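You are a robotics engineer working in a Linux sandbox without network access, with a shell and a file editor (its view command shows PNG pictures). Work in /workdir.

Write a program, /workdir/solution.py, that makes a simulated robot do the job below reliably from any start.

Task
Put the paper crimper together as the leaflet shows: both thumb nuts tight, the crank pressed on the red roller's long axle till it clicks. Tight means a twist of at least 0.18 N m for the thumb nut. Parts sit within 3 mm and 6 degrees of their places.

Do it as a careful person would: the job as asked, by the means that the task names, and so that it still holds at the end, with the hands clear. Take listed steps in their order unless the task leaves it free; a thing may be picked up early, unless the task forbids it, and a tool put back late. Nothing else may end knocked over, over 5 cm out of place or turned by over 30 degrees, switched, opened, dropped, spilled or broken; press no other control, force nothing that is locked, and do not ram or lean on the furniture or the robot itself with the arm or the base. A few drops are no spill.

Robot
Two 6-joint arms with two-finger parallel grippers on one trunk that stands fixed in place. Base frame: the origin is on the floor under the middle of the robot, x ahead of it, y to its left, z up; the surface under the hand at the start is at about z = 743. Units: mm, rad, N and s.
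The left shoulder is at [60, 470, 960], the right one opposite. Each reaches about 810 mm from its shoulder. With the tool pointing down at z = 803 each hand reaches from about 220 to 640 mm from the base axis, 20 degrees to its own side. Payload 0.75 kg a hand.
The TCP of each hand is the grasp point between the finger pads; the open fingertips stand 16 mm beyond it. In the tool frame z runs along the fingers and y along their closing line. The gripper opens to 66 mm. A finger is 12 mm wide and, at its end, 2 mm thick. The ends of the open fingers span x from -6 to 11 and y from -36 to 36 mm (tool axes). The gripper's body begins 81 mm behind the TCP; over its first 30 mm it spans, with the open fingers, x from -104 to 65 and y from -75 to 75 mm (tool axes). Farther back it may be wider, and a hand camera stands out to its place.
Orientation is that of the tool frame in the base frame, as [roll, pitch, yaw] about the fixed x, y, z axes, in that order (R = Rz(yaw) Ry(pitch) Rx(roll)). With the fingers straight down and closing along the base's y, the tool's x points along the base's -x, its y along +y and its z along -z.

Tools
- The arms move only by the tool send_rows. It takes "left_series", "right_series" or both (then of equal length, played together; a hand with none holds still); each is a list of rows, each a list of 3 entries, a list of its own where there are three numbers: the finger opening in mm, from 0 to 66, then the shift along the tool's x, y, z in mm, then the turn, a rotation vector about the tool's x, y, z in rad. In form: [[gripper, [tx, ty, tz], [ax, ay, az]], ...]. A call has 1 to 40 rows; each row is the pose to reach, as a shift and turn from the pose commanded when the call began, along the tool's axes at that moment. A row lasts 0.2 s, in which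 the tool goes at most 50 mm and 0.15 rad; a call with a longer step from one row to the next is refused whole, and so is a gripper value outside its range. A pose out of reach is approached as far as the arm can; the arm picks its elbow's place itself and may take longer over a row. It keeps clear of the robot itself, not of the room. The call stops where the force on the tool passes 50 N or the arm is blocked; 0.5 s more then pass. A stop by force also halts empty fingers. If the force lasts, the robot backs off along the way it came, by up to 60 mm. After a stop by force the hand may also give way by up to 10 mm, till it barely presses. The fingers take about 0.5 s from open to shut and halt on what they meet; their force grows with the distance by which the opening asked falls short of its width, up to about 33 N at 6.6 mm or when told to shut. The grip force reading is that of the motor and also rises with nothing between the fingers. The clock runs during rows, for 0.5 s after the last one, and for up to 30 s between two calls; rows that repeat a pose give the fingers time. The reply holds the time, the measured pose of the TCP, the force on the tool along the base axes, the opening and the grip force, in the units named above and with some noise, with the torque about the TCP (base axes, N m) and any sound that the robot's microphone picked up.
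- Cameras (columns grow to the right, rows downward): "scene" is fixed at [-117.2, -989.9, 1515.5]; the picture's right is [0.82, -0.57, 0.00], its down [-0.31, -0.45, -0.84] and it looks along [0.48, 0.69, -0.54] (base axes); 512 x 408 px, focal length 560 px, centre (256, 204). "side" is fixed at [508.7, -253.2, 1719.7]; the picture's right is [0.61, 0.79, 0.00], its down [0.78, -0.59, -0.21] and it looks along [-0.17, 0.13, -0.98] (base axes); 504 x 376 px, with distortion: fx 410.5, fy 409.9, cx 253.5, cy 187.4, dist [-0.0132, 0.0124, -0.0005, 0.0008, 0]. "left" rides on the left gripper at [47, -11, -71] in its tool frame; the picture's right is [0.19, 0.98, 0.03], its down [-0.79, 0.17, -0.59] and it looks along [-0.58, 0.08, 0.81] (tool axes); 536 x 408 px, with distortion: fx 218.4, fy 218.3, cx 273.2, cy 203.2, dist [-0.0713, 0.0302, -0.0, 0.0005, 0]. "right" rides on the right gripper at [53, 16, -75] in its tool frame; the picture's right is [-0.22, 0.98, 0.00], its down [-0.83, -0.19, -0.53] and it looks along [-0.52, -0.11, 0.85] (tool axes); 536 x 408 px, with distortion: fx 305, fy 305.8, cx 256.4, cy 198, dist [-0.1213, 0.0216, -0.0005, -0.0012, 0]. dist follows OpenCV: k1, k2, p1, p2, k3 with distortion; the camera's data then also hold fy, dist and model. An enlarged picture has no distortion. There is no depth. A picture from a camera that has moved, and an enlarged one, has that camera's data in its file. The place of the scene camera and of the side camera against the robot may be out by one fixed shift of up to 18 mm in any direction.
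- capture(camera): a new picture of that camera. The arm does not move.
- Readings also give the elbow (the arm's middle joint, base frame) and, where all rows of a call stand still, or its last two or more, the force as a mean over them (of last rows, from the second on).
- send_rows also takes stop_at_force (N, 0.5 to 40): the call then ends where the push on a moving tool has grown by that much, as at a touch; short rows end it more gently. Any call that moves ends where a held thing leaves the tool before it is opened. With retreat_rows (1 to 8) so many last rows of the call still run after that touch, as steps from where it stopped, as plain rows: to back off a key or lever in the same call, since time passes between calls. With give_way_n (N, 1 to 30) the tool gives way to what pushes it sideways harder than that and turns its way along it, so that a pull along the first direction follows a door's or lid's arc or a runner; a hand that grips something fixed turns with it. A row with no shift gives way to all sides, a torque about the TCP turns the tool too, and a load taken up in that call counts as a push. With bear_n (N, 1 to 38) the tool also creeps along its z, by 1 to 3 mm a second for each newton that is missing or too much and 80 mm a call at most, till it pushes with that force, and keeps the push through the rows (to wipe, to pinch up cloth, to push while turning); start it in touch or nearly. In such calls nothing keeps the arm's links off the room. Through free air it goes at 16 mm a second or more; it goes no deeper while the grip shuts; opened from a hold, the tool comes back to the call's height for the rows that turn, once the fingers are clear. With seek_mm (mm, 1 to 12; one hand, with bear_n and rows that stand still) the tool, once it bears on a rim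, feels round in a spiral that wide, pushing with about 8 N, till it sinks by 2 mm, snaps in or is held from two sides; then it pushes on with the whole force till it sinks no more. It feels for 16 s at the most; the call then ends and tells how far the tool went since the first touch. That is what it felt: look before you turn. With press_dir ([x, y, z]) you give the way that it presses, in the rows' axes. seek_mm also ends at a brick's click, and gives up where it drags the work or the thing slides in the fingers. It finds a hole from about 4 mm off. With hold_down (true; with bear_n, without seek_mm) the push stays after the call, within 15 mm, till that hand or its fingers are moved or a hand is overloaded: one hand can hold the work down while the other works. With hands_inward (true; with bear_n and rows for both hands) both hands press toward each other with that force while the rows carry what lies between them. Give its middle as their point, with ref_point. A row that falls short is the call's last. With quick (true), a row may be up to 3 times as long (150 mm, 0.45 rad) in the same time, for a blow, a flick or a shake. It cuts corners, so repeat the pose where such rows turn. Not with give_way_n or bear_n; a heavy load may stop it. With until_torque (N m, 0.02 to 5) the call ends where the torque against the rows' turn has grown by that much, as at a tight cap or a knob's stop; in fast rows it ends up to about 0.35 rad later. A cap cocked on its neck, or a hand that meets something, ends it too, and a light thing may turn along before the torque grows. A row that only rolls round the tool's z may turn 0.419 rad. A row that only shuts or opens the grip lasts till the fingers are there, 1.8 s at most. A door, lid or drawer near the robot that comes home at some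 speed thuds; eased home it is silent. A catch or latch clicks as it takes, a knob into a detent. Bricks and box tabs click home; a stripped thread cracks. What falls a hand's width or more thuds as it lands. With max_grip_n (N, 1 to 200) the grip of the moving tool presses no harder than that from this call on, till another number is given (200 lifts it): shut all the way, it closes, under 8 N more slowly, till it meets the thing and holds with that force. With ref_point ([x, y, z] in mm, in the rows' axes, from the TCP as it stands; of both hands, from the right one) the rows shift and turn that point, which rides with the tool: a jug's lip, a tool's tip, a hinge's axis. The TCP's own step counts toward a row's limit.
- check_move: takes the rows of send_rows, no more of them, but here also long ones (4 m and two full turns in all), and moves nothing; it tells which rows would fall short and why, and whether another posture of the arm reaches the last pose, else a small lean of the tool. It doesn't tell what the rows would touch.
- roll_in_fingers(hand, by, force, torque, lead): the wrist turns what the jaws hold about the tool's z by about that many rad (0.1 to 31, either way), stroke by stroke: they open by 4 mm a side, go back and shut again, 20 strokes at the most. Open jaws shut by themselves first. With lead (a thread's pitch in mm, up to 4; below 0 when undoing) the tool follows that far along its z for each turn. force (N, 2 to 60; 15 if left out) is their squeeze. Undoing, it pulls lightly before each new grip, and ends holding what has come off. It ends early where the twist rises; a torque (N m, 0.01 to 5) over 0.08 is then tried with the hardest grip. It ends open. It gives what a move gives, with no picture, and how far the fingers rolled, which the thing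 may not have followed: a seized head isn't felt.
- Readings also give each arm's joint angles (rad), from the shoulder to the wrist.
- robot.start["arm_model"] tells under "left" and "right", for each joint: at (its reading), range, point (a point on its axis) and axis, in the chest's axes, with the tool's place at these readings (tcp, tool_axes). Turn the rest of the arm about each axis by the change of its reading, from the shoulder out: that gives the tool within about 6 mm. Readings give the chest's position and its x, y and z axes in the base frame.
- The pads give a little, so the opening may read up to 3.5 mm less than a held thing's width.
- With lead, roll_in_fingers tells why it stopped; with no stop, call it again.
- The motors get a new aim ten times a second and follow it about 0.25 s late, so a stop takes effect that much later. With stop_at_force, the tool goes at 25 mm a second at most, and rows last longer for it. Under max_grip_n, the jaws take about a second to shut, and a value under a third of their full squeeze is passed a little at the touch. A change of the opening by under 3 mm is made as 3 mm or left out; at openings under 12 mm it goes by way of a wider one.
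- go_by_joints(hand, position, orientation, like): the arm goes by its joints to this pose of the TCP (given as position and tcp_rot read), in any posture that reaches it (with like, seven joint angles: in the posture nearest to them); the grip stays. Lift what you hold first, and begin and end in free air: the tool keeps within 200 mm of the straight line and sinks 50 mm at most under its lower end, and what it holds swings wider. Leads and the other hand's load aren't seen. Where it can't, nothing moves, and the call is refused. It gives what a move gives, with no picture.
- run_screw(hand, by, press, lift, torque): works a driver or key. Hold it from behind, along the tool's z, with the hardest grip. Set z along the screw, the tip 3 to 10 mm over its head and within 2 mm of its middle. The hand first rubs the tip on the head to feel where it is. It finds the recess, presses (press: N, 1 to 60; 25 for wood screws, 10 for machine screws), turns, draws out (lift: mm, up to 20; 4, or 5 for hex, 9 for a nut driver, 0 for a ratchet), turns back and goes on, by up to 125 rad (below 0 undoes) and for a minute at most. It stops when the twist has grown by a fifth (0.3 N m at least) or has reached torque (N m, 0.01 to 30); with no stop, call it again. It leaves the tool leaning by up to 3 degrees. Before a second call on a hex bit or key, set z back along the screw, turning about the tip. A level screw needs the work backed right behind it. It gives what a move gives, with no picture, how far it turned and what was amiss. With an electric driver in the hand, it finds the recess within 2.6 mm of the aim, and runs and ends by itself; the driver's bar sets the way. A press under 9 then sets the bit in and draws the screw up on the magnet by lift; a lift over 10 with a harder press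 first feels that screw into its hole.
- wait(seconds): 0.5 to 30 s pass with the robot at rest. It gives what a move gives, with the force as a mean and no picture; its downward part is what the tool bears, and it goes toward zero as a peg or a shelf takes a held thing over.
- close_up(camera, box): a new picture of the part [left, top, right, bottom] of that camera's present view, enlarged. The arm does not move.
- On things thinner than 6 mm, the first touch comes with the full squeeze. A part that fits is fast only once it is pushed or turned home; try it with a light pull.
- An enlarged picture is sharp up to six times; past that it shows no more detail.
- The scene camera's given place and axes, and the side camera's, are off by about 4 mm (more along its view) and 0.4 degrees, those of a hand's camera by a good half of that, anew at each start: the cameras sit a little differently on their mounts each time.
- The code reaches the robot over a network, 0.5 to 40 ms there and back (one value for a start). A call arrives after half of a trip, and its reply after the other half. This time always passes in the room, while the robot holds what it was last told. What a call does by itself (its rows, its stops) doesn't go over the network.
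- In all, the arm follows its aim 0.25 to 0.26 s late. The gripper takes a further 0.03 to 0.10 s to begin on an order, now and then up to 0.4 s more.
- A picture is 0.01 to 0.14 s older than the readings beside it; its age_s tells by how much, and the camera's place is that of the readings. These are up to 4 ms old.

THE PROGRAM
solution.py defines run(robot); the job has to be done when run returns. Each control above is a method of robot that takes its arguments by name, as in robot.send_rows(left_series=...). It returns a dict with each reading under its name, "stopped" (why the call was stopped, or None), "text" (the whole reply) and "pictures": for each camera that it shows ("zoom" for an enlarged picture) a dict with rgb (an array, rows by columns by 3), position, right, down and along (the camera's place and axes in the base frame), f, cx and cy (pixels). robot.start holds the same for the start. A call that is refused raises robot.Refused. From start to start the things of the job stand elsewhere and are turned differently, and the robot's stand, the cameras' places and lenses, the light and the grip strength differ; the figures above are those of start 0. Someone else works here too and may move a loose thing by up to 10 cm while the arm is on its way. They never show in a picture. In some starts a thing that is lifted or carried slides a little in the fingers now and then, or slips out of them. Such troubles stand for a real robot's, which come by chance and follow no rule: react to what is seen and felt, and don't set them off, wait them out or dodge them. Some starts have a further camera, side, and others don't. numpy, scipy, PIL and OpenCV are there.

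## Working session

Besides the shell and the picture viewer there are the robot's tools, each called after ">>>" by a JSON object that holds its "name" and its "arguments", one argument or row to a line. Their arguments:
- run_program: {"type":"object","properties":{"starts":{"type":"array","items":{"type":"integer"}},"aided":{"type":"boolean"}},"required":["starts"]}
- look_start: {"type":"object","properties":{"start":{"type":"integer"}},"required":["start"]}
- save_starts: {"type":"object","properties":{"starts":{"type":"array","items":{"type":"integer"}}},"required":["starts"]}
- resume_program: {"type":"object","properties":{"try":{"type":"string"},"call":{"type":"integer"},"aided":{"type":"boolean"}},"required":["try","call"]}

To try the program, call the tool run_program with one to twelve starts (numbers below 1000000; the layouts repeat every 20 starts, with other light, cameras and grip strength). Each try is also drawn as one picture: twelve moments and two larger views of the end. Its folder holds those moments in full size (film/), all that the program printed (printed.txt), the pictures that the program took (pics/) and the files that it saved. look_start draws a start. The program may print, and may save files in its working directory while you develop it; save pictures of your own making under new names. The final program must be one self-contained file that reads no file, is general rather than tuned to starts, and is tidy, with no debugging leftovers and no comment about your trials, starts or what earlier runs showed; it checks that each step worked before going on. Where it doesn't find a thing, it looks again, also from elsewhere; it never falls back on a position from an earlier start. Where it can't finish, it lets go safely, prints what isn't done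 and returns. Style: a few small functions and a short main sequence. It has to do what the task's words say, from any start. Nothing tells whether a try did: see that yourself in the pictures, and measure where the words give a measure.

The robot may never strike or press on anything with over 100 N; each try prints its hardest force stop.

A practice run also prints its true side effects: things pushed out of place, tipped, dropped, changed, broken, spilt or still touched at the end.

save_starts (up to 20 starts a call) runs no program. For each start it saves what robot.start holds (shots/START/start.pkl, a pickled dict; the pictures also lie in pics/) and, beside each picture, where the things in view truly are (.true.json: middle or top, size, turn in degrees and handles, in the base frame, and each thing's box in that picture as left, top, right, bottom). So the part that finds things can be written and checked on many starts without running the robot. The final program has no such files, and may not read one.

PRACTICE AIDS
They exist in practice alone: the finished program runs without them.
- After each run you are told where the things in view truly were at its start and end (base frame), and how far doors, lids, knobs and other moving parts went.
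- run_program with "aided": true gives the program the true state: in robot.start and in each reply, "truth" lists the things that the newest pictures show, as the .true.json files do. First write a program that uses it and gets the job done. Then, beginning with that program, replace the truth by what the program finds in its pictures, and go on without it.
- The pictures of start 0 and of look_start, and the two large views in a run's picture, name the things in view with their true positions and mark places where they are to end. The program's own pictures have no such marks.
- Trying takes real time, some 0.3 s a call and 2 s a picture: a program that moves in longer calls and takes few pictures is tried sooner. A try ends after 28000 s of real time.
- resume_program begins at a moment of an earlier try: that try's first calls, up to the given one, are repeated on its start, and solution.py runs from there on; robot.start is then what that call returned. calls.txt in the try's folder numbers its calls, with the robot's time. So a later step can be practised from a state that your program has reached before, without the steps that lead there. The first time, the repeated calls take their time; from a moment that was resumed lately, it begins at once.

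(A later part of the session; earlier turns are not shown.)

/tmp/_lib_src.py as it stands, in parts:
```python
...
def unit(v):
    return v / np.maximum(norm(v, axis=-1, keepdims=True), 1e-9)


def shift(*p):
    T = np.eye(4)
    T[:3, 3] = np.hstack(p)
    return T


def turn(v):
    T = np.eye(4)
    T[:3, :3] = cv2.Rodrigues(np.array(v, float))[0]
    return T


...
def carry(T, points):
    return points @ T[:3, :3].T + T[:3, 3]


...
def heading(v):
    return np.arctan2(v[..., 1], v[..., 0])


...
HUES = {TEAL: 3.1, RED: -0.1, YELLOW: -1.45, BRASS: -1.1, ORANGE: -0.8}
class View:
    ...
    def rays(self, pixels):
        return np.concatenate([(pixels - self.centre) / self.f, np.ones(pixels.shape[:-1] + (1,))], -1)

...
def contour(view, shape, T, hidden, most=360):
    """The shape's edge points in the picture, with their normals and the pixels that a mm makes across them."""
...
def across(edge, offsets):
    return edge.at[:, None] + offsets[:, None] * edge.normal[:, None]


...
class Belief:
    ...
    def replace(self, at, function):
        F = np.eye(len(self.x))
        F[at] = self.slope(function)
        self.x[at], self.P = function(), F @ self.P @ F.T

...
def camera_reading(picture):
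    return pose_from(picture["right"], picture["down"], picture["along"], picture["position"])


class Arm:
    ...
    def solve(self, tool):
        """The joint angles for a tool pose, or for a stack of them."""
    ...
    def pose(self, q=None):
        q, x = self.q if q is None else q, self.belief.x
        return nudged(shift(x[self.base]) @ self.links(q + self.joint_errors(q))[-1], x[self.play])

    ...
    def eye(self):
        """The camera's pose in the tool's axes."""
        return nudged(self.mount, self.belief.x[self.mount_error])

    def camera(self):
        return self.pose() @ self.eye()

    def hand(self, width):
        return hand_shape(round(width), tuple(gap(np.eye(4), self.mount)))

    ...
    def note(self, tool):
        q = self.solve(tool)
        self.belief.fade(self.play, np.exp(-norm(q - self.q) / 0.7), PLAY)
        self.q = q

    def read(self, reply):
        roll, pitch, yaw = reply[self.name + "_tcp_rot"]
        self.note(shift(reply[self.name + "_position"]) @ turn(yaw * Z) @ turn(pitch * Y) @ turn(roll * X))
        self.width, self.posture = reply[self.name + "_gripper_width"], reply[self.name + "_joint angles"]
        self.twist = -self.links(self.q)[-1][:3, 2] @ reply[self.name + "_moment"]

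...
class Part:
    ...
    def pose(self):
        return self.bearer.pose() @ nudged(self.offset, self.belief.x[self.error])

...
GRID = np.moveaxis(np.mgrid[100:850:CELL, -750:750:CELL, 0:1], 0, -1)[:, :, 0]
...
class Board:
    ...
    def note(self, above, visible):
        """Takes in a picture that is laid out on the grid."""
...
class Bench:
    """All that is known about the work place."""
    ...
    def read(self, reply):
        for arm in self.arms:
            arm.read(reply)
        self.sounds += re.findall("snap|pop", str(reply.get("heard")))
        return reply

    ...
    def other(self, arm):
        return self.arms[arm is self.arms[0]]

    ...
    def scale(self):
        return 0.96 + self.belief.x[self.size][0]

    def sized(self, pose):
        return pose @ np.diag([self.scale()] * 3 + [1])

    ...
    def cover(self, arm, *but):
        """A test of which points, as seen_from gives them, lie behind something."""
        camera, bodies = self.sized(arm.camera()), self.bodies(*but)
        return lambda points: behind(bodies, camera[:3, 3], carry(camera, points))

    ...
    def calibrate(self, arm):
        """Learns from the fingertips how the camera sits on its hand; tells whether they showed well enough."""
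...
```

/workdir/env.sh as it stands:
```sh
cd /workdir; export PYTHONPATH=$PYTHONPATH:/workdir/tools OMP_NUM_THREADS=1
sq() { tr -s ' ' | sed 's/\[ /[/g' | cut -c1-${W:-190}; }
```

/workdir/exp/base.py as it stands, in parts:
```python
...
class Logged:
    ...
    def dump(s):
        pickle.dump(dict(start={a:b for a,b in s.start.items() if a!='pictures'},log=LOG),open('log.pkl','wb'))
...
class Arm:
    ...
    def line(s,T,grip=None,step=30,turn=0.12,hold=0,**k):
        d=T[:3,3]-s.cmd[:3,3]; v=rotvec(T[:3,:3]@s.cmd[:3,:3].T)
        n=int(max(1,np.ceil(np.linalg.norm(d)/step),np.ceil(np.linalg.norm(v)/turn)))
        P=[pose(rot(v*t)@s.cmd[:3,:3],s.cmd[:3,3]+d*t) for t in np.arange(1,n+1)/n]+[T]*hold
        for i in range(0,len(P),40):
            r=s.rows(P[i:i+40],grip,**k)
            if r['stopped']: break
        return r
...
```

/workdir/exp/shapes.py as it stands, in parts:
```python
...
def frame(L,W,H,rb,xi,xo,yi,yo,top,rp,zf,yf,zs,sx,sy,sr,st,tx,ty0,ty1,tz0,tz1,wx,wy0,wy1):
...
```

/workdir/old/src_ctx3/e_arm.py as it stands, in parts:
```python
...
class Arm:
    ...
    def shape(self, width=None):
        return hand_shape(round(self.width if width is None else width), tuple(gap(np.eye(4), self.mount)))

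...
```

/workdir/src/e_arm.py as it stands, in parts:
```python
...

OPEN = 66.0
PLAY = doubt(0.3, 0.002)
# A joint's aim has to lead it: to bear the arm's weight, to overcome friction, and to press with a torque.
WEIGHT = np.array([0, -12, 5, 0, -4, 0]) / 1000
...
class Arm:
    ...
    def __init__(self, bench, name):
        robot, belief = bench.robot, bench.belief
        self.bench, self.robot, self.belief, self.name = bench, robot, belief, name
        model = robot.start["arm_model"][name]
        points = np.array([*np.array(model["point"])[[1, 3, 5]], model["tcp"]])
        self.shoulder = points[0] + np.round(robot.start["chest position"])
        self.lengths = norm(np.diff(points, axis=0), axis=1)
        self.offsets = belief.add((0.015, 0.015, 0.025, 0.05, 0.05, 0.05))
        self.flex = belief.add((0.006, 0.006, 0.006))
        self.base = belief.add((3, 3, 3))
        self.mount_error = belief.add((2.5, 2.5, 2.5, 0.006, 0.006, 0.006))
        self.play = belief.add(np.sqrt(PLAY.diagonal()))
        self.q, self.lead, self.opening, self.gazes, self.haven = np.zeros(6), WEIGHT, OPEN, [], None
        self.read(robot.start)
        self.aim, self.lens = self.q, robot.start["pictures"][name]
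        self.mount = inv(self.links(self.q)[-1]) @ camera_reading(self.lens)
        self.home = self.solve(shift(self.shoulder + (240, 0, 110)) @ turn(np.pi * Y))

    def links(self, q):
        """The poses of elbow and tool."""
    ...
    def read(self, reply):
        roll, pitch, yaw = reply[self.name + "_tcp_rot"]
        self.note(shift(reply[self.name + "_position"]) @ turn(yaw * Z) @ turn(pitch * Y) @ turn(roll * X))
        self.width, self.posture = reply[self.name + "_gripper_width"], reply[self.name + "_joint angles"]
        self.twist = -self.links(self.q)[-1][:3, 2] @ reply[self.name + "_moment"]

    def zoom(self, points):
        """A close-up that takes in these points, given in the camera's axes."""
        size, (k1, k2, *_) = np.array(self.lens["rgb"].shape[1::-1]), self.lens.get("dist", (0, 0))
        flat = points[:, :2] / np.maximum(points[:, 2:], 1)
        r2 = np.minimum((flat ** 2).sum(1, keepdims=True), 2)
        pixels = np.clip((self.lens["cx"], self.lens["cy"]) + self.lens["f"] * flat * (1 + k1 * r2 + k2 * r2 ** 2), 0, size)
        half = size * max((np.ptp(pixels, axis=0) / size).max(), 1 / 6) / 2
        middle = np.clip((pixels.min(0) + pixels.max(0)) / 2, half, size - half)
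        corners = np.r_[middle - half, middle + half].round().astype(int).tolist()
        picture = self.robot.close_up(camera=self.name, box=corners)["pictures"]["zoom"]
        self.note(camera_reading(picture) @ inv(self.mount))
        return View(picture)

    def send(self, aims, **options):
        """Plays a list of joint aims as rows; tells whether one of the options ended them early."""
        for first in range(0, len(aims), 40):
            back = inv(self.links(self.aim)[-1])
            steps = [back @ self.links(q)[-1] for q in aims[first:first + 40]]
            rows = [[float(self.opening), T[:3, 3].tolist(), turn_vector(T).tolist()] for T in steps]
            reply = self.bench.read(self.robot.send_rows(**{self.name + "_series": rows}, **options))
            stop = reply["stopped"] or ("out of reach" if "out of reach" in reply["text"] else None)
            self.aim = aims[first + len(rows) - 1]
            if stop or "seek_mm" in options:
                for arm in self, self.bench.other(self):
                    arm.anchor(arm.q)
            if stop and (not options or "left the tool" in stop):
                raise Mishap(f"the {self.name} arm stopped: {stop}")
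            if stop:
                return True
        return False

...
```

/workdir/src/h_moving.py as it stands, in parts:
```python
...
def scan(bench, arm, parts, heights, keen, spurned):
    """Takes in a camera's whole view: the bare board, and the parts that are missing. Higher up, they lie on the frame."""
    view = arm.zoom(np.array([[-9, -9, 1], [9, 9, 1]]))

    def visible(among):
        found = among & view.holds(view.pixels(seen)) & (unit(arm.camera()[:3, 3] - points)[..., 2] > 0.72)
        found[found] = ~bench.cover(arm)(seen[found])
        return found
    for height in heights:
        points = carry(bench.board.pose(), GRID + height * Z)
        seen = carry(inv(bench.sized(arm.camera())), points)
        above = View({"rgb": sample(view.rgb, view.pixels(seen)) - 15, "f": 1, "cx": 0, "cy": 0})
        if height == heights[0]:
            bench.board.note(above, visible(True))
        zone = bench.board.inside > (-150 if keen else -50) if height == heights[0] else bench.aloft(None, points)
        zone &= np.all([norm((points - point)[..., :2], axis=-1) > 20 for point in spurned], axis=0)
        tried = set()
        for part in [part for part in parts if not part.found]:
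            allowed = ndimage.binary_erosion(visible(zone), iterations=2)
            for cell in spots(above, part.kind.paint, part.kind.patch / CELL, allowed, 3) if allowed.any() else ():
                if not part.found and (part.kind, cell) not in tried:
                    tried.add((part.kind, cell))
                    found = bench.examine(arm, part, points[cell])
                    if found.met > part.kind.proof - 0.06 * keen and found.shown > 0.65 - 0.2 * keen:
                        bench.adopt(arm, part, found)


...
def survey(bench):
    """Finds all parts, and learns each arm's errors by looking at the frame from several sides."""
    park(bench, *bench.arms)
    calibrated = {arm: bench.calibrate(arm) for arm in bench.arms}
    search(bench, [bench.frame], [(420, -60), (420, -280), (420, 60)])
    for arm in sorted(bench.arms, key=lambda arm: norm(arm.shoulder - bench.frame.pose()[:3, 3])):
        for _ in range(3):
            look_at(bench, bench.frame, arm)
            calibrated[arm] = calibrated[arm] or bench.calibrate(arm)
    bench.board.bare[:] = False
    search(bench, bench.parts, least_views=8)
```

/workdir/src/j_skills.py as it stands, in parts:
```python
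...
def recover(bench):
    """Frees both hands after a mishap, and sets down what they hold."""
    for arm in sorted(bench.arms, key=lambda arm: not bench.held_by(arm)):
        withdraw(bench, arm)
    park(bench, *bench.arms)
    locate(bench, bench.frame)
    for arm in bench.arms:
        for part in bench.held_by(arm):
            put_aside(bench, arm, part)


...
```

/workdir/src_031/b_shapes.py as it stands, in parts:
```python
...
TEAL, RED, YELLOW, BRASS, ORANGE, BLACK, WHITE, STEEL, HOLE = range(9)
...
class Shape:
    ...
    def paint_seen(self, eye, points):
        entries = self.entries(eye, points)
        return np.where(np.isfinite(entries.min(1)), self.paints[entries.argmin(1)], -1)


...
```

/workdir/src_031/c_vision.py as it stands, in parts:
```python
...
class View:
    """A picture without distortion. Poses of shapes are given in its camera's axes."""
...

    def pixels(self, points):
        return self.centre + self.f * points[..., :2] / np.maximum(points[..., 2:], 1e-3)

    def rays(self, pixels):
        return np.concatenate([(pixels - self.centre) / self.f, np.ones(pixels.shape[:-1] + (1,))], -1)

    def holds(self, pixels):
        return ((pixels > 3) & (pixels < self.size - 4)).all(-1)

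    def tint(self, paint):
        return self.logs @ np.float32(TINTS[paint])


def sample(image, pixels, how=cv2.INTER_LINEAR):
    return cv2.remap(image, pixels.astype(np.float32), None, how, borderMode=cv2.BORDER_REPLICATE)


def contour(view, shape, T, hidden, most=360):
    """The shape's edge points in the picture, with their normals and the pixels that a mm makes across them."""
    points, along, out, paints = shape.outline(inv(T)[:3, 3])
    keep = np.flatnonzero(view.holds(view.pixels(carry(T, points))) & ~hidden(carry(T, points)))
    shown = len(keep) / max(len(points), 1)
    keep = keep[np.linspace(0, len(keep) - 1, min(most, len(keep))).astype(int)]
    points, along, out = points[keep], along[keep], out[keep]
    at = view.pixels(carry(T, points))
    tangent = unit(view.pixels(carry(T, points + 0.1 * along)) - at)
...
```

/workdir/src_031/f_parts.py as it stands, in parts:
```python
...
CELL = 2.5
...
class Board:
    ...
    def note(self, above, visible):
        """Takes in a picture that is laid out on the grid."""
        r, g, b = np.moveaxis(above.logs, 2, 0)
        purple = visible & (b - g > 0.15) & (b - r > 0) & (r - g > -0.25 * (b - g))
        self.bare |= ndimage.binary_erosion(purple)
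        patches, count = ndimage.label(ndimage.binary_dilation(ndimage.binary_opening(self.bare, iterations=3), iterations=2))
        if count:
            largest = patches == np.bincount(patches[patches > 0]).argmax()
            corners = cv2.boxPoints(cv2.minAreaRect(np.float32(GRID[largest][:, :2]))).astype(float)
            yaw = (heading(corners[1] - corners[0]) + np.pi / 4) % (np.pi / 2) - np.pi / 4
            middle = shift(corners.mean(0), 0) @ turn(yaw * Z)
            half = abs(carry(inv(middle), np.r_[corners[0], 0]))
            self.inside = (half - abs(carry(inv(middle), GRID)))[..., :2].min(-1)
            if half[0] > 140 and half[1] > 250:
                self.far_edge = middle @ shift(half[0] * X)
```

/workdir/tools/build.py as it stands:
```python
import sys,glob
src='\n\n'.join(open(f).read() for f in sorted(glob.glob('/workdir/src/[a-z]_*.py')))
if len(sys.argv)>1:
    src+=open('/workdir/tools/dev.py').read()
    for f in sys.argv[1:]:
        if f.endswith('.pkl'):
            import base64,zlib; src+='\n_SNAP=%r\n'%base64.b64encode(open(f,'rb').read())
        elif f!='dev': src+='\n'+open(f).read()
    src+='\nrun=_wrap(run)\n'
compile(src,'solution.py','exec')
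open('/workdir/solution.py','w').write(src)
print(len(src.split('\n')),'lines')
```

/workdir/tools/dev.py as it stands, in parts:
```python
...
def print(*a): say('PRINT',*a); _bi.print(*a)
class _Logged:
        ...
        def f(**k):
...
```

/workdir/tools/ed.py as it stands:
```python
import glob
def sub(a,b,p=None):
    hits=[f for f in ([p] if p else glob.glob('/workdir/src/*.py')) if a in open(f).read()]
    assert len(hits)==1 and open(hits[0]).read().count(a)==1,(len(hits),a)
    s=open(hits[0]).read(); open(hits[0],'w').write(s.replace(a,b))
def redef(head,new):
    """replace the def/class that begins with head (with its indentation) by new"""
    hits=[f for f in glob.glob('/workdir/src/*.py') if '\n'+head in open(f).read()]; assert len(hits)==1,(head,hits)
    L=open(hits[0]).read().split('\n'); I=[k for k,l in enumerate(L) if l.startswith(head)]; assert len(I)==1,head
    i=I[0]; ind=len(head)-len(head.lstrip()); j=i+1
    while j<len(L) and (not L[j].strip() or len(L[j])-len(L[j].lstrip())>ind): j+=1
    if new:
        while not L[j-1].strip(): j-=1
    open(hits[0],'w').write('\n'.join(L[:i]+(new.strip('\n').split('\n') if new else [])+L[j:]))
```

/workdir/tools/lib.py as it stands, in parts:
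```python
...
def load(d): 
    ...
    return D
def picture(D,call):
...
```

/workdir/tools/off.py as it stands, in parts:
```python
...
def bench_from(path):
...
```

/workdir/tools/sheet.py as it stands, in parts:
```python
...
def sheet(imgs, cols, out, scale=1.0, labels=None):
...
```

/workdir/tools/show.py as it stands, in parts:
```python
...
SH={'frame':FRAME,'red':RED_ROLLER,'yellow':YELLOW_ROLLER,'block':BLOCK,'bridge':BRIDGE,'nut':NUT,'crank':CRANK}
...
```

```bash
. /workdir/env.sh; cd /workdir; python - <<'E'
import sys; sys.path+=['/workdir/tools']
from lib import *
D=load('/workdir/runs/039_start244')
print([(c+1,e['args']['camera'][0]) for c,e in enumerate(D['log'][:103]) if e['call']=='close_up' and e['args']['box'][2]-e['args']['box'][0]>530])
E
python tools/show.py 39:244:8,30,52,57,64,100 raw c4
```

```text
[(8, 'r'), (30, 'l'), (43, 'l'), (52, 'l'), (57, 'l'), (64, 'r'), (68, 'r'), (72, 'r'), (77, 'r'), (81, 'l'), (86, 'l'), (88, 'l'), (93, 'l'), (100, 'r')]
```

View /workdir/view/a.png

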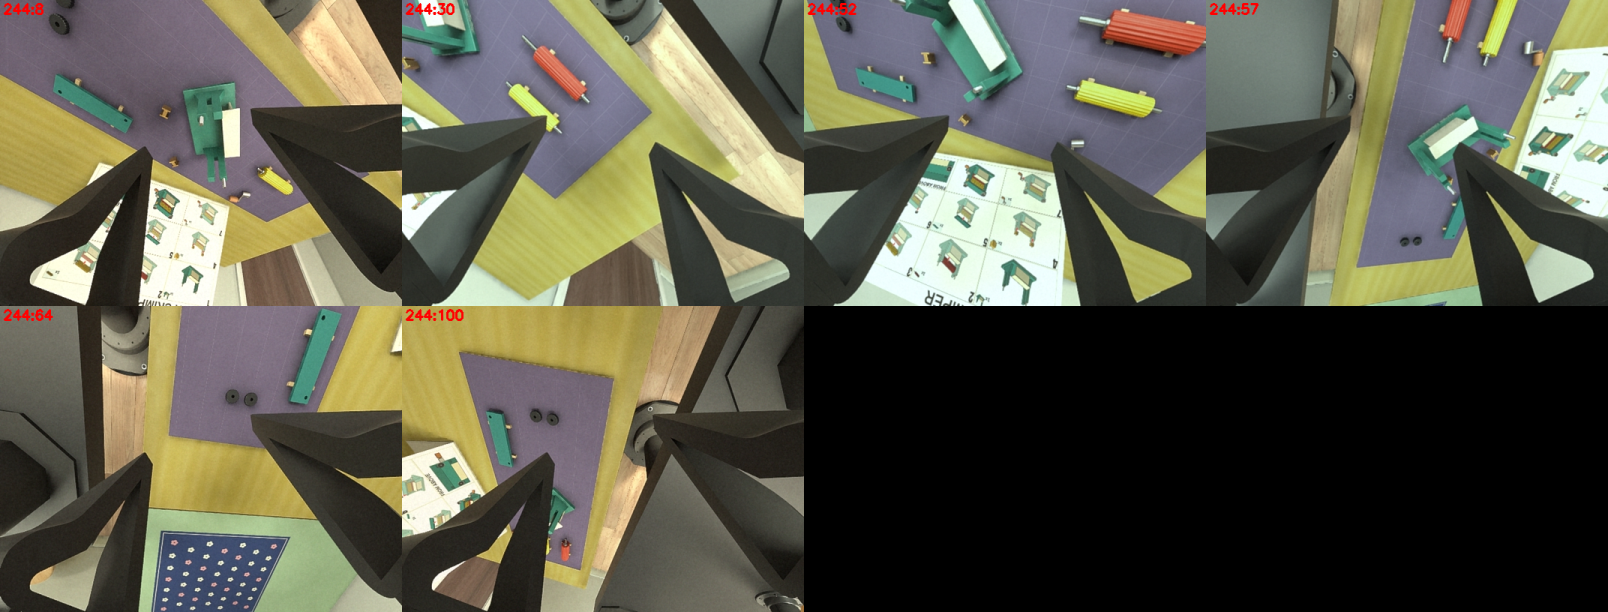

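```bash
. /workdir/env.sh; cd /workdir; sed -n 120,170p src/c_vision.py; cat > exp/t45.py <<'E'
import sys,os; sys.path+=['/workdir/tools']
from off import *
out=[]
for d in sorted(sum([glob.glob(f'/workdir/runs/{r:03d}_start*') for r in (22,23,29,31,39)],[])):
    if not os.path.exists(d+'/snap_at_redroller.pkl'): print('skip',d); continue
    try: b=bench_from(d+'/snap_at_redroller.pkl')
    except Exception as x: print('skip',d,x); continue
    D=load(d); S=pickle.loads(zlib.decompress(open(d+'/snap_at_redroller.pkl','rb').read()))
    for c,e in enumerate(D['log'][:S['call']]):
        if e['call']=='close_up' and e['args']['box'][2]-e['args']['box'][0]>530 and not any(f['call']==c+1 for f in D['fits']):
            p=picture(D,c+1); arm=b.arms[e['args']['camera']=='right']; arm.q=arm.solve(camera_reading(p)@inv(arm.mount)); arm.width=66; b.other(arm).q=b.other(arm).home
            view=View(p); points=carry(b.board.pose(),GRID+6*Z); seen=carry(inv(b.sized(arm.camera())),points)
            vis=view.holds(view.pixels(seen))&(unit(arm.camera()[:3,3]-points)[...,2]>0.72); vis[vis]=~b.cover(arm)(seen[vis])
            dots=arm.hand(66).dots; dots=dots[(dots[:,2]>-50)]; px=view.pixels(carry(inv(arm.eye()),dots)); m=np.zeros(p['rgb'].shape[:2],np.uint8)
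            for s in (-1,1): cv2.fillConvexPoly(m,cv2.convexHull(np.int32(px[dots[:,1]*s>0])),1)
            out.append(dict(run=d[-12:],arm=arm.name,call=c+1,rgb=np.uint8(sample(view.rgb,view.pixels(seen))-15),vis=vis,inside=np.float16(b.board.inside),bare=b.board.bare,finger=np.median(view.logs[m>0]-view.logs[m>0][:,1:2],axis=0),frame=b.frame.pose()))
pickle.dump(out,open('/tmp/views.pkl','wb')); print(len(out))
E
time python exp/t45.py
```

```text
            pull = edge.scores * np.exp(-0.5 * ((edge.offsets - (J @ step + swell)[:, None]) / (reach * width)) ** 2)
            support = pull.sum(1) / (pull.sum(1) + 0.1)
            misses = (pull * edge.offsets).sum(1) / (pull.sum(1) + 1e-9)
            weights = support * min(1, 60 / (support.sum() + 1)) / (width * finest)
            shares = weights / (weights.sum() + finest ** -2)
            weighted = (J - shares @ J).T * weights
            information = weighted @ J
            step = np.linalg.solve(information + prior, weighted @ misses - prior @ off)
            swell = shares @ (misses - J @ step)
        T = nudged(T, step)
        if last:
            met = (support * edge.outer).sum() / max(edge.outer.sum(), 10)
            return SimpleNamespace(pose=T, information=information, shown=edge.shown, met=met, edge=edge)
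        last, width = width == finest, 0.6 * width


def spots(view, paint, radius, allowed, count):
    """The rows and columns about which a patch of that radius stands out most in the paint's tint."""
    tint = view.tint(paint)
    tint = np.maximum(tint, np.median(tint[allowed]) + 0.15)
    response = cv2.GaussianBlur(tint, (0, 0), 0.5 * radius) - cv2.GaussianBlur(tint, (0, 0), 1.5 * radius)
    dy, dx = np.gradient(response)
    (yy, xy), xx = np.gradient(dy), np.gradient(dx, axis=1)
    roundness = np.clip(4 * (xx * yy - xy ** 2) / ((xx + yy) ** 2 + 1e-12), 0, 1)
    ranks = response * (roundness ** 0.5 if paint >= BRASS else 1)
    peaks = (response == ndimage.maximum_filter(response, int(1.5 * radius) + 1)) & (ranks > 0.06) & allowed
    return [tuple(cell) for cell in np.argwhere(peaks)[np.argsort(-ranks[peaks])[:count]]]


def slide(view, shape, paint, poses, hidden, reach):
    """Shifts each pose across the picture to where the paint's outline suits best; gives them best first."""
    grid = np.array(list(itertools.product(np.linspace(-reach, reach, 21), repeat=2)))
    margin = max(2.0, reach / 10)
    tint, found = cv2.GaussianBlur(view.tint(paint), (0, 0), margin / 2), []
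    for T in poses:
        edge, back = contour(view, shape, T, hidden, 150), inv(T)
        inner, outer = edge.at - margin * edge.normal, edge.at + margin * edge.normal
        a, b = (shape.paint_seen(back[:3, 3], carry(back, view.rays(p))) == paint for p in (inner, outer))
        sign = a.astype(float) - b
        if sign.any():
            steps = sample(tint, inner + grid[:, None]) - sample(tint, outer + grid[:, None])
            scores = np.tanh(steps / 0.25) @ sign / (np.abs(sign).sum() + 5)
            middle = edge.at.mean(0)
            found.append((scores.max(), swing(view.rays(middle), view.rays(middle + grid[scores.argmax()])) @ T))
    return [T for _, T in sorted(found, key=lambda item: -item[0])]
640
real	0m55.277s
user	0m53.741s
sys	0m1.934s
```

```bash
. /workdir/env.sh; cd /workdir; grep -n -A12 "^def has_paint" src/c_vision.py; cat > exp/t46.py <<'E'
import sys,os; sys.path+=['/workdir/tools']
from off import *
V=pickle.load(open('/tmp/views.pkl','rb'))
ims=[np.full((600,600,3),255,np.uint8) for _ in range(2)]
def put(im,c,col,r): cv2.circle(im,(int(300+500*c[0]),int(350-500*c[2])),r,col,-1)
B=[]
for v in V:
    L=View(dict(rgb=v['rgb'],f=1,cx=0,cy=0)).logs; C=L-L[...,1:2]
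    on=v['vis']&(v['inside']>15); offb=v['vis']&(v['inside']<-25)&(v['inside']>-200)
    if offb.sum()>500 and '244' not in v['run']:
        for c in C[offb][np.random.randint(0,offb.sum(),60)]:
            put(ims[0],c,(170,170,170),1); put(ims[1],c-v['finger'],(170,170,170),1)
    if on.sum()>3000: B.append((v['run'],v['arm'],np.median(C[on],axis=0),v['finger']))
for r,a,c,f in B:
    put(ims[0],c,(200,0,200),2); put(ims[0],f,(0,0,0),2); put(ims[1],c-f,(200,0,200),2)
for im in ims:
    for k in range(-5,7): cv2.line(im,(300+50*k,345),(300+50*k,355),(0,0,255)); cv2.line(im,(295,350-50*k),(305,350-50*k),(0,0,255))
cv2.imwrite('/workdir/view/a.png',np.hstack(ims))
c=np.array([b[2] for b in B]); f=np.array([b[3] for b in B])
for x in (c,f,c-f): print(np.percentile(x[:,[0,2]],[0,1,50,99,100],axis=0).T, np.percentile(x[:,2]-x[:,0],[0,1,50,99,100]))
E
python exp/t46.py
```

```text
60:def has_paint(view, edge, paint):
61-    """Tells whether the picture shows about that paint just inside the contour."""
62-    logs = sample(view.logs, across(edge, np.array([-5.0])))[edge.paints == paint, 0]
63-    colour = np.median(logs[:, ::2] - logs[:, 1:2], axis=0) if len(logs) else np.zeros(2)
64-    return norm(colour) < 0.2 if paint == BLACK else np.cos(heading(colour) - HUES[paint]) > 0.8
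65-
66-
67-def paint_odds(view, shape, T, edge, lines, width):
68-    """How likely each pixel of the lines shows its edge's paint, by the colours on both sides of the contour."""
69-    probes = across(edge, np.array([-3 * width - 2, -width - 2, -1.5, 2, width + 3, 3 * width + 4]))
70-    back = inv(T)
71-    seen = shape.paint_seen(back[:3, 3], carry(back, view.rays(probes).reshape(-1, 3))).reshape(-1, 6)
72-    known, asked = (sample(view.colour_bins, p, cv2.INTER_NEAREST).astype(int) for p in (probes, lines))
[[0.   0.01 0.12 0.21 0.22]
 [0.11 0.15 0.23 0.38 0.4 ]] [-0.04  0.01  0.11  0.32  0.38]
[[-0.05 -0.05  0.05  0.14  0.16]
 [-0.16 -0.15 -0.04  0.05  0.07]] [-0.25 -0.21 -0.11  0.06  0.12]
[[0.   0.02 0.06 0.11 0.13]
 [0.2  0.22 0.29 0.35 0.37]] [0.12 0.15 0.22 0.31 0.34]
```

View /workdir/view/a.png

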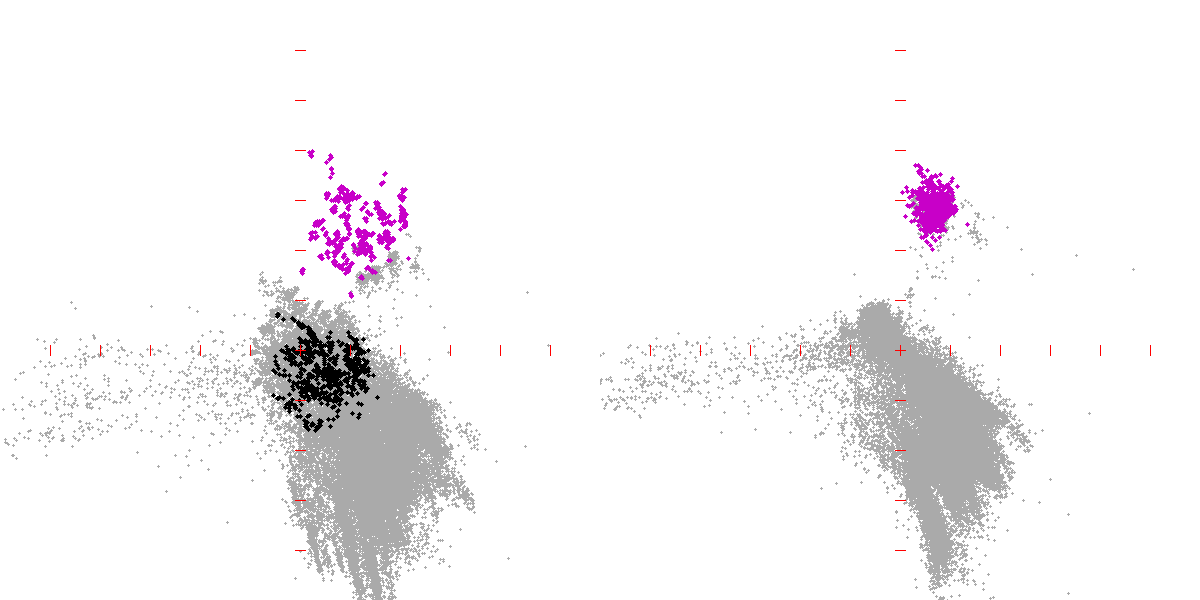

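```bash
. /workdir/env.sh; cd /workdir; cat > /tmp/e.py <<'E'
import sys; sys.path+=['/workdir/tools']
from ed import *
sub('''        self.home = self.solve(shift(self.shoulder + (240, 0, 110)) @ turn(np.pi * Y))
''','''        self.home = self.solve(shift(self.shoulder + (240, 0, 110)) @ turn(np.pi * Y))
        self.cast = self.colour_cast()
''')
redef('    def zoom(','''
    def pixels(self, points):
        """Where points, given in the camera's axes, show in its plain picture."""
        k1, k2, *_ = self.lens.get("dist", (0, 0))
        flat = points[:, :2] / np.maximum(points[:, 2:], 1)
        r2 = np.minimum((flat ** 2).sum(1, keepdims=True), 2)
        return (self.lens["cx"], self.lens["cy"]) + self.lens["f"] * flat * (1 + k1 * r2 + k2 * r2 ** 2)

    def colour_cast(self):
        """The colour that the camera gives to the grey fingers."""
        dots = self.hand(self.width).dots
        colours, = sample(self.lens["rgb"], self.pixels(carry(inv(self.mount), dots[dots[:, 2] > -40]))[None]) + np.float32(15)
        return np.median(colours / colours.mean(1, keepdims=True), axis=0)

    def zoom(self, points):
        """A close-up that takes in these points, given in the camera's axes."""
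        size = np.array(self.lens["rgb"].shape[1::-1])
        pixels = np.clip(self.pixels(points), 0, size)
        half = size * max((np.ptp(pixels, axis=0) / size).max(), 1 / 6) / 2
        middle = np.clip((pixels.min(0) + pixels.max(0)) / 2, half, size - half)
        corners = np.r_[middle - half, middle + half].round().astype(int).tolist()
        picture = self.robot.close_up(camera=self.name, box=corners)["pictures"]["zoom"]
        self.note(camera_reading(picture) @ inv(self.mount))
        return View({**picture, "rgb": picture["rgb"] / self.cast})
''')
E
python /tmp/e.py; cat > exp/t46.py <<'E'
import sys,os; sys.path+=['/workdir/tools']
from off import *
V=pickle.load(open('/tmp/views.pkl','rb')); cast={}
for r in {v['run'] for v in V}:
    b=bench_from(f'/workdir/runs/{r}/snap_at_redroller.pkl'); st=b.robot.start
    for a in b.arms:
        a.lens['rgb']=cv2.imread(f'/workdir/runs/{r}/pics/000_{a.name}.png')[...,::-1].copy(); a.width=st[a.name+'_gripper_width']; cast[r,a.name]=a.colour_cast()
pickle.dump(cast,open('/tmp/cast.pkl','wb'))
im=np.full((600,600,3),255,np.uint8)
def put(c,col,r): cv2.circle(im,(int(300+500*c[0]),int(350-500*c[2])),r,col,-1)
B=[]
for v in V:
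    L=View(dict(rgb=v['rgb']/cast[v['run'],v['arm']],f=1,cx=0,cy=0)).logs; C=L-L[...,1:2]
    on=v['vis']&(v['inside']>15); offb=v['vis']&(v['inside']<-25)&(v['inside']>-400)
    if offb.sum()>500 and '244' not in v['run']:
        for c in C[offb][np.random.randint(0,offb.sum(),60)]: put(c,(170,170,170),1)
    if on.sum()>3000: B.append((np.median(C[on],axis=0),C[on][np.random.randint(0,on.sum(),30)]))
for c,cs in B:
    for x in cs: put(x,(255,150,0),0)
for c,cs in B: put(c,(200,0,200),2)
for k in range(-5,7): cv2.line(im,(300+50*k,345),(300+50*k,355),(0,0,255)); cv2.line(im,(295,350-50*k),(305,350-50*k),(0,0,255))
cv2.imwrite('/workdir/view/a.png',im)
x=np.array([b[0] for b in B])
print(np.percentile(x[:,[0,2]],[0,1,50,99,100],axis=0).T, np.percentile(x[:,2]-x[:,0],[0,1,50,99,100]), next(iter(cast.values())).dtype)
E
python exp/t46.py
```

```text
Traceback (most recent call last):
  File "/workdir/exp/t46.py", line 5, in <module>
    b=bench_from(f'/workdir/runs/{r}/snap_at_redroller.pkl'); st=b.robot.start
  File "/workdir/tools/off.py", line 5, in bench_from
    b=Bench(robot); own=[b.board]+b.arms+b.parts; b.belief.x,b.belief.P=S['x'],S['P']
  File "/tmp/_lib_src.py", line 853, in __init__
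    self.arms = [Arm(self, name) for name in ("left", "right")]
                 ~~~^^^^^^^^^^^^
  File "/tmp/_lib_src.py", line 530, in __init__
    self.cast = self.colour_cast()
                ~~~~~~~~~~~~~~~~^^
  File "/tmp/_lib_src.py", line 606, in colour_cast
    return np.median(colours / colours.mean(1, keepdims=True), axis=0)
                               ~~~~~~~~~~~~^^^^^^^^^^^^^^^^^^
numpy.exceptions.AxisError: axis 1 is out of bounds for array of dimension 1
```

View /workdir/view/a.png

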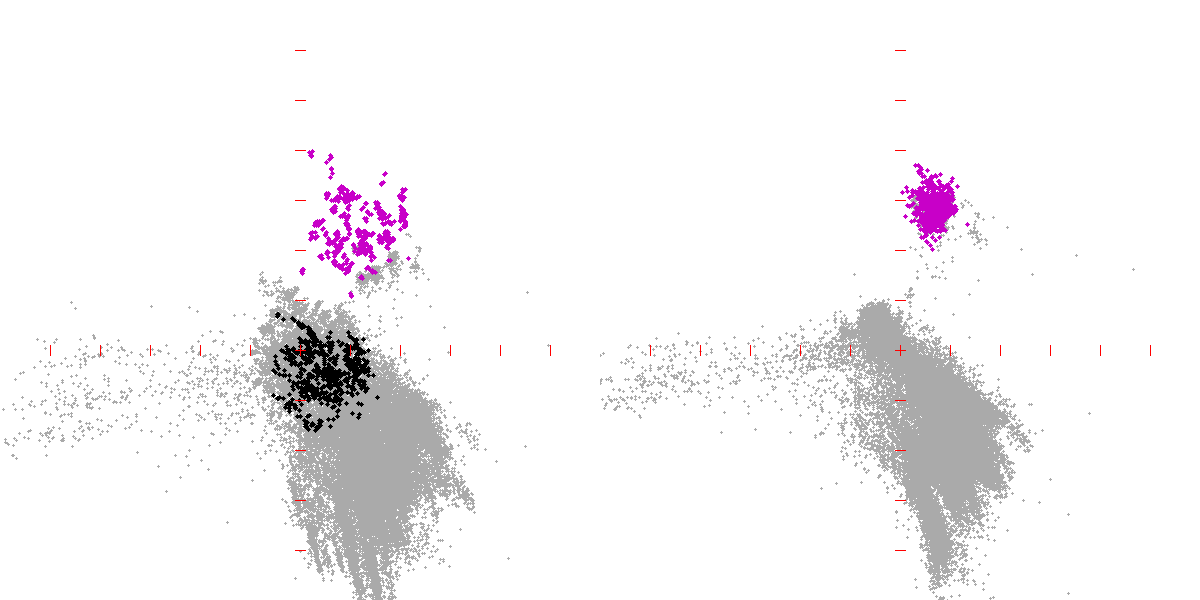

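```bash
. /workdir/env.sh; cd /workdir; python - <<'E'
s=open('tools/off.py').read()
s=s.replace("    b=Bench(robot);","    for n in('left','right'): S['start']['pictures'][n]['rgb']=cv2.imread(path.rsplit('/',1)[0]+f'/pics/000_{n}.png')[...,::-1].copy()\n    b=Bench(robot);")
open('tools/off.py','w').write(s)
s=open('tools/dev.py').read()
s=s.replace("    b=Bench(robot); own=","    for p in robot.start['pictures'].values(): p['rgb']=np.zeros(p['rgb'].shape[:2]+(3,),np.uint8)\n    b=Bench(robot); b.left.cast,b.right.cast=np.float32(_CAST); own=")
open('tools/dev.py','w').write(s)
s=open('tools/build.py').read()
s=s.replace("        elif f!='dev'","            sys.path+=['/workdir/tools']; import off; src+='_CAST=%r\\n'%[a.cast.tolist() for a in off.bench_from(f).arms]\n        elif f!='dev'")
open('tools/build.py','w').write(s)
E
python exp/t46.py
```

```text
[[-0.04 -0.01  0.08  0.18  0.19]
 [ 0.11  0.16  0.27  0.4   0.45]] [0.07 0.08 0.19 0.37 0.38] float32
```

View /workdir/view/a.png

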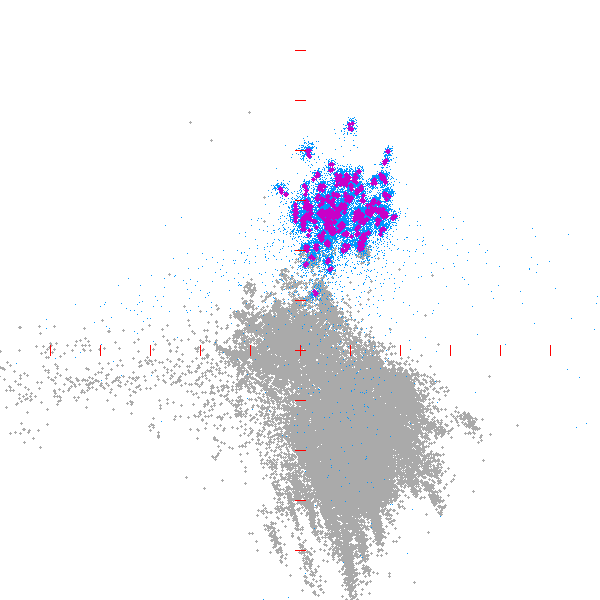

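```bash
. /workdir/env.sh; cd /workdir; python - <<'E'
import sys,os; sys.path+=['/workdir/tools']
from off import *
V=pickle.load(open('/tmp/views.pkl','rb')); cast=pickle.load(open('/tmp/cast.pkl','rb'))
R=[]
for (r,a),c in cast.items():
    f=np.array([v['finger'] for v in V if v['run']==r and v['arm']==a]); l=np.log(c/c[1]); R.append((norm(l-f.mean(0)),r,a,l,f.mean(0),f.std(0)))
R.sort(key=lambda x:-x[0]); ims=[]
for x in R[:6]+R[-2:]: print(*x)
for x in R[:3]:
    b=bench_from(f'/workdir/runs/{x[1]}/snap_at_redroller.pkl'); a=b.arms[x[2]=='right']; im=a.lens['rgb'][...,::-1].copy(); d=a.hand(66).dots
    for u in a.pixels(carry(inv(a.mount),d[d[:,2]>-40])): cv2.circle(im,tuple(u.astype(int).tolist()),1,(0,0,255),-1)
    ims.append(im)
sheet(ims,3,'/workdir/view/a.png',0.8,['']*3)
E
```

```text
0.141016 022_start135 right [-0.09  0.   -0.06] [-0.04  0.    0.07] [0.01 0.   0.  ]
0.14057581 039_start244 right [ 0.08  0.   -0.  ] [ 0.06  0.   -0.14] [0.01 0.   0.01]
0.13344169 023_start163 left [ 0.11  0.   -0.04] [ 0.04  0.   -0.15] [0.01 0.   0.  ]
0.1218509 029_start180 left [-0.1   0.    0.02] [0.02 0.   0.03] [0.01 0.   0.01]
0.116022706 022_start133 right [ 0.    0.   -0.02] [ 0.11  0.   -0.06] [0.01 0.   0.01]
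0.11136241 023_start176 right [ 0.11  0.   -0.01] [ 0.    0.   -0.03] [0.01 0.   0.01]
0.005708335 022_start137 left [ 0.06  0.   -0.06] [ 0.07  0.   -0.06] [0.   0.   0.01]
0.0017273776 029_start187 left [ 0.03  0.   -0.15] [ 0.03  0.   -0.15] [0.01 0.   0.  ]
```

View /workdir/view/a.png

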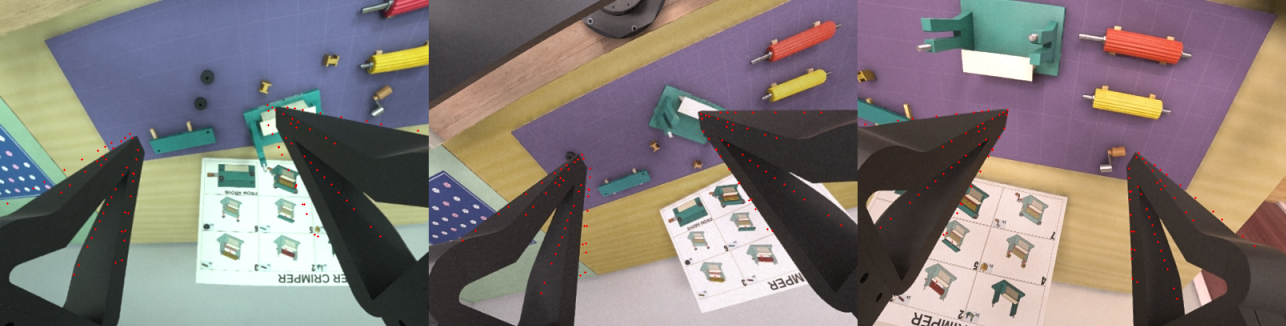

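```bash
. /workdir/env.sh; cd /workdir; grep -n -A14 "def paint_seen\|^def behind" src/b_shapes.py | head -50; cp src_031/e_arm.py /tmp/old_arm.py; cat > /tmp/e.py <<'E'
import sys,re; sys.path+=['/workdir/tools']
from ed import *
sub('''        self.cast = self.colour_cast()
''','')
sub('''        self.aim, self.lens = self.q, robot.start["pictures"][name]''','''        self.aim, self.lens, self.cast = self.q, robot.start["pictures"][name], np.ones(3, np.float32)''')
redef('    def pixels(self, points):\n        """Where','') if 0 else None
s=open('/workdir/src/e_arm.py').read(); old=open('/tmp/old_arm.py').read()
i,j=s.index('    def pixels('),s.index('    def send(')
z=old[old.index('    def zoom('):old.index('    def send(')].replace('return View(picture)','return View({**picture, "rgb": picture["rgb"] / self.cast})')
z+='''    def balance(self):
        """Learns the colour cast of the close-ups from the grey fingers."""
        view, eye = self.zoom(WHOLE_VIEW), self.eye()
        pixels = np.moveaxis(np.mgrid[0:1:50j, 0:1:40j], 0, -1).reshape(-1, 2) * view.size
        on_fingers = self.hand(self.width).paint_seen(eye[:3, 3], carry(eye, view.rays(pixels))) == BLACK
        colours, = sample(view.rgb, pixels[None, on_fingers])
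        self.cast *= np.median(colours / colours.mean(1, keepdims=True), axis=0)

'''
open('/workdir/src/e_arm.py','w').write(s[:i]+z+s[j:])
sub('OPEN = 66.0\n','OPEN = 66.0\nWHOLE_VIEW = np.array([[-9, -9, 1], [9, 9, 1]])\n')
sub('arm.zoom(np.array([[-9, -9, 1], [9, 9, 1]]))','arm.zoom(WHOLE_VIEW)')
sub('''    calibrated = {arm: bench.calibrate(arm) for arm in bench.arms}''','''    for arm in bench.arms:
        arm.balance()
    calibrated = {arm: bench.calibrate(arm) for arm in bench.arms}''')
E
python /tmp/e.py; python - <<'E'
s=open('/workdir/exp/t46.py').read()
i,j=s.index("        a.lens['rgb']"),s.index("pickle.dump(cast")
s=s[:i]+'''        D=load('/workdir/runs/'+r); c=[v['call'] for v in V if v['run']==r and v['arm']==a.name][0]; a.zoom=lambda p:View(picture(D,c)); a.width=66; a.balance(); cast[r,a.name]=a.cast
'''+s[j:]
open('/workdir/exp/t46.py','w').write(s)
E
python exp/t46.py
```

```text
82:    def paint_seen(self, eye, points):
83-        entries = self.entries(eye, points)
84-        return np.where(np.isfinite(entries.min(1)), self.paints[entries.argmin(1)], -1)
85-
86-
87-def clearance(one, others):
88-    """The room, up to FAR, between a body (a shape with its pose) and other bodies."""
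89-    (shape, pose), room = one, FAR
90-    for other, there in others:
91-        T = inv(pose) @ there
92-        if norm(T[:3, 3]) < shape.radius + other.radius + FAR:
93-            room = min(room, shape.nearest(carry(T, other.dots)), other.nearest(carry(inv(T), shape.dots)))
94-    return room
95-
96-
97:def behind(bodies, eye, points):
98-    """Which of the points some body hides from the eye."""
99-    found = np.zeros(len(points), bool)
100-    for shape, pose in bodies:
101-        start, ends = carry(inv(pose), eye), carry(inv(pose), points)
102-        near = norm(np.cross(unit(ends - start), start), axis=1) < shape.radius + 2
103-        if near.any():
104-            found[near] |= (abs(shape.entries(start, ends[near], 1.0) - 0.52) < 0.48).any(1)
105-    return found
106-
107-
108-# The kit at its nominal size. In the frame x runs along the rollers to the crank's side, the shelf is at -y.
109-UPRIGHT_X, STUD_Y, POST_TOP, STUD_TOP, RED_Z, YELLOW_Z = 66.0, 11.9, 112.6, 134.5, 54.0, 84.0
110-BRIDGE_TOP, THREAD = 120.8, 5.8
111-FINGERTIP = (16.0, (-2.0, 8.0), (0.0, 1.7))
[[0.02 0.04 0.08 0.13 0.15]
 [0.21 0.21 0.28 0.36 0.36]] [0.08 0.14 0.19 0.31 0.31] float32
```

View /workdir/view/a.png

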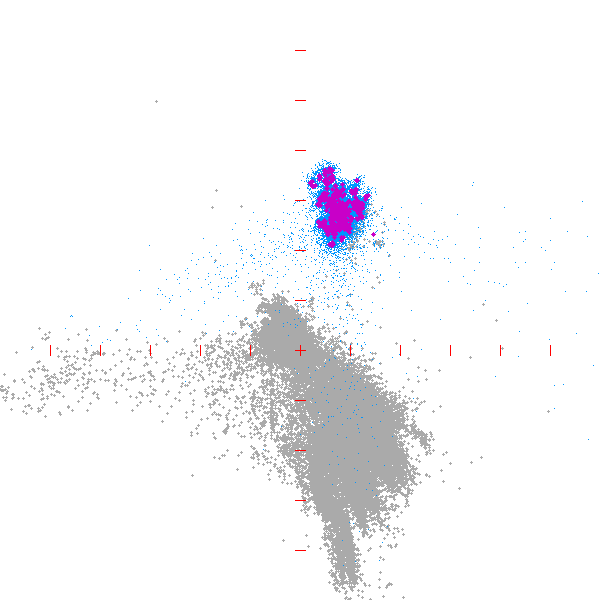

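```bash
. /workdir/env.sh; cd /workdir; sed -i 's/(b - g > 0.15)/(b - g > 0.16)/' src/f_parts.py; cat > exp/t47.py <<'E'
import sys,os; sys.path+=['/workdir/tools']
from off import *
from show import shape_of,SH
V=pickle.load(open('/tmp/views.pkl','rb')); cast=pickle.load(open('/tmp/cast.pkl','rb')); H={}; L=[]
for r in sorted({v['run'] for v in V}):
    b=bench_from(f'/workdir/runs/{r}/snap_at_redroller.pkl'); old=(b.board.inside>0).sum()*CELL**2/b.scale()**2/1e4; ob=b.board.bare.sum(); b.board.bare[:]=False
    for v in [v for v in V if v['run']==r and v['call']>22]: b.board.note(View(dict(rgb=v['rgb']/cast[r,v['arm']],f=1,cx=0,cy=0)),v['vis'])
    L.append(f"{r[-3:]}: {old:.0f}>{(b.board.inside>0).sum()*CELL**2/b.scale()**2/1e4:.0f} {b.board.bare.sum()/ob:.2f}")
    pickle.dump({k:v for k,v in vars(b.board).items() if isinstance(v,np.ndarray)},open(f'/tmp/board_{r}.pkl','wb'))
    D=load('/workdir/runs/'+r)
    for x in D['exams']:
        f=x['rec']
        if f and f['used']:
            k=next(v for n,v in SH.items() if n in f['name']); p=picture(D,f['call']); p['rgb']=p['rgb']/cast[r,D['log'][f['call']-1]['args']['camera']]; view=View(p)
            e=contour(view,k.shape,f['pose'],lambda p:np.zeros(len(p),bool)); l=sample(view.logs,across(e,np.array([-5.0])))[e.paints==k.paint,0]
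            c=np.median(l[:,::2]-l[:,1:2],axis=0); H.setdefault(f['name'].split()[-1]+str(k.paint),[]).append((*c,norm(c),(heading(c)-HUES.get(k.paint,0)+np.pi)%(2*np.pi)-np.pi))
print(', '.join(L))
for n,x in H.items(): print(n,len(x),*np.percentile(x,[0,3,50,97,100],axis=0).T)
E
python exp/t47.py
```

```text
132: 28>28 1.02, 133: 28>28 1.04, 134: 28>28 0.99, 135: 29>28 0.99, 136: 28>28 1.03, 137: 28>28 1.01, 141: 28>28 1.03, 151: 28>28 1.00, 161: 28>28 0.99, 163: 18>28 1.94, 166: 28>28 1.08, 168: 28>28 1.01, 171: 28>28 0.99, 176: 28>28 1.01, 178: 28>28 1.11, 179: 28>28 1.01, 180: 28>28 0.99, 182: 22>28 1.20, 184: 28>28 0.99, 185: 28>28 1.10, 187: 27>28 1.13, 188: 28>28 1.02, 189: 28>28 1.00, 190: 28>28 1.00, 196: 28>28 1.05, 198: 28>28 1.02, 200: 25>26 1.02, 210: 23>28 1.44, 212: 28>28 1.01, 213: 28>28 0.98, 214: 28>28 1.09, 215: 27>28 1.02, 217: 28>28 1.00, 218: 28>28 1.04, 219: 28>28 1.01, 238: 28>28 1.03, 241: 19>28 1.38, 242: 28>28 1.02, 243: 28>28 1.00, 244: 21>28 1.62, 245: 28>28 1.04, 246: 28>28 1.01, 247: 28>28 1.03, 248: 28>28 1.01, 249: 28>28 1.04, 251: 28>28 1.01, 256: 28>28 1.00, 259: 28>28 1.00
frame0 69 [-0.72 -0.7  -0.57 -0.32 -0.2 ] [-0.12 -0.09 -0.02  0.09  0.11] [0.21 0.32 0.57 0.7  0.72] [-0.19 -0.1   0.08  0.19  0.31]
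roller1 51 [0.07 0.43 0.83 1.01 1.08] [-0.51 -0.44 -0.03  0.26  0.31] [0.07 0.44 0.86 1.02 1.13] [-0.47 -0.39  0.06  0.38  0.41]
roller2 51 [-0.09 -0.08  0.02  0.14  0.17] [-2.08 -1.39 -0.66 -0.24 -0.2 ] [0.22 0.24 0.66 1.39 2.08] [-0.51 -0.32 -0.09  0.04  0.05]
block3 242 [-0.12 -0.02  0.2   0.28  0.38] [-0.82 -0.77 -0.42 -0.18 -0.02] [0.04 0.23 0.48 0.79 0.86] [-1.59 -0.53 -0.06  0.34  0.89]
crank4 133 [0.09 0.22 0.3  0.39 0.41] [-0.57 -0.48 -0.31 -0.13 -0.03] [0.16 0.32 0.43 0.6  0.63] [-0.52 -0.28  0.02  0.41  0.58]
nut5 198 [-0.07 -0.06 -0.02  0.02  0.1 ] [-0.09  0.01  0.05  0.09  0.14] [0.   0.02 0.05 0.11 0.14] [-2.11  1.    1.91  2.61  3.04]
bridge0 54 [-0.81 -0.76 -0.59 -0.48 -0.41] [-0.14 -0.11 -0.    0.08  0.11] [0.41 0.49 0.6  0.76 0.82] [-0.15 -0.11  0.05  0.19  0.25]
```

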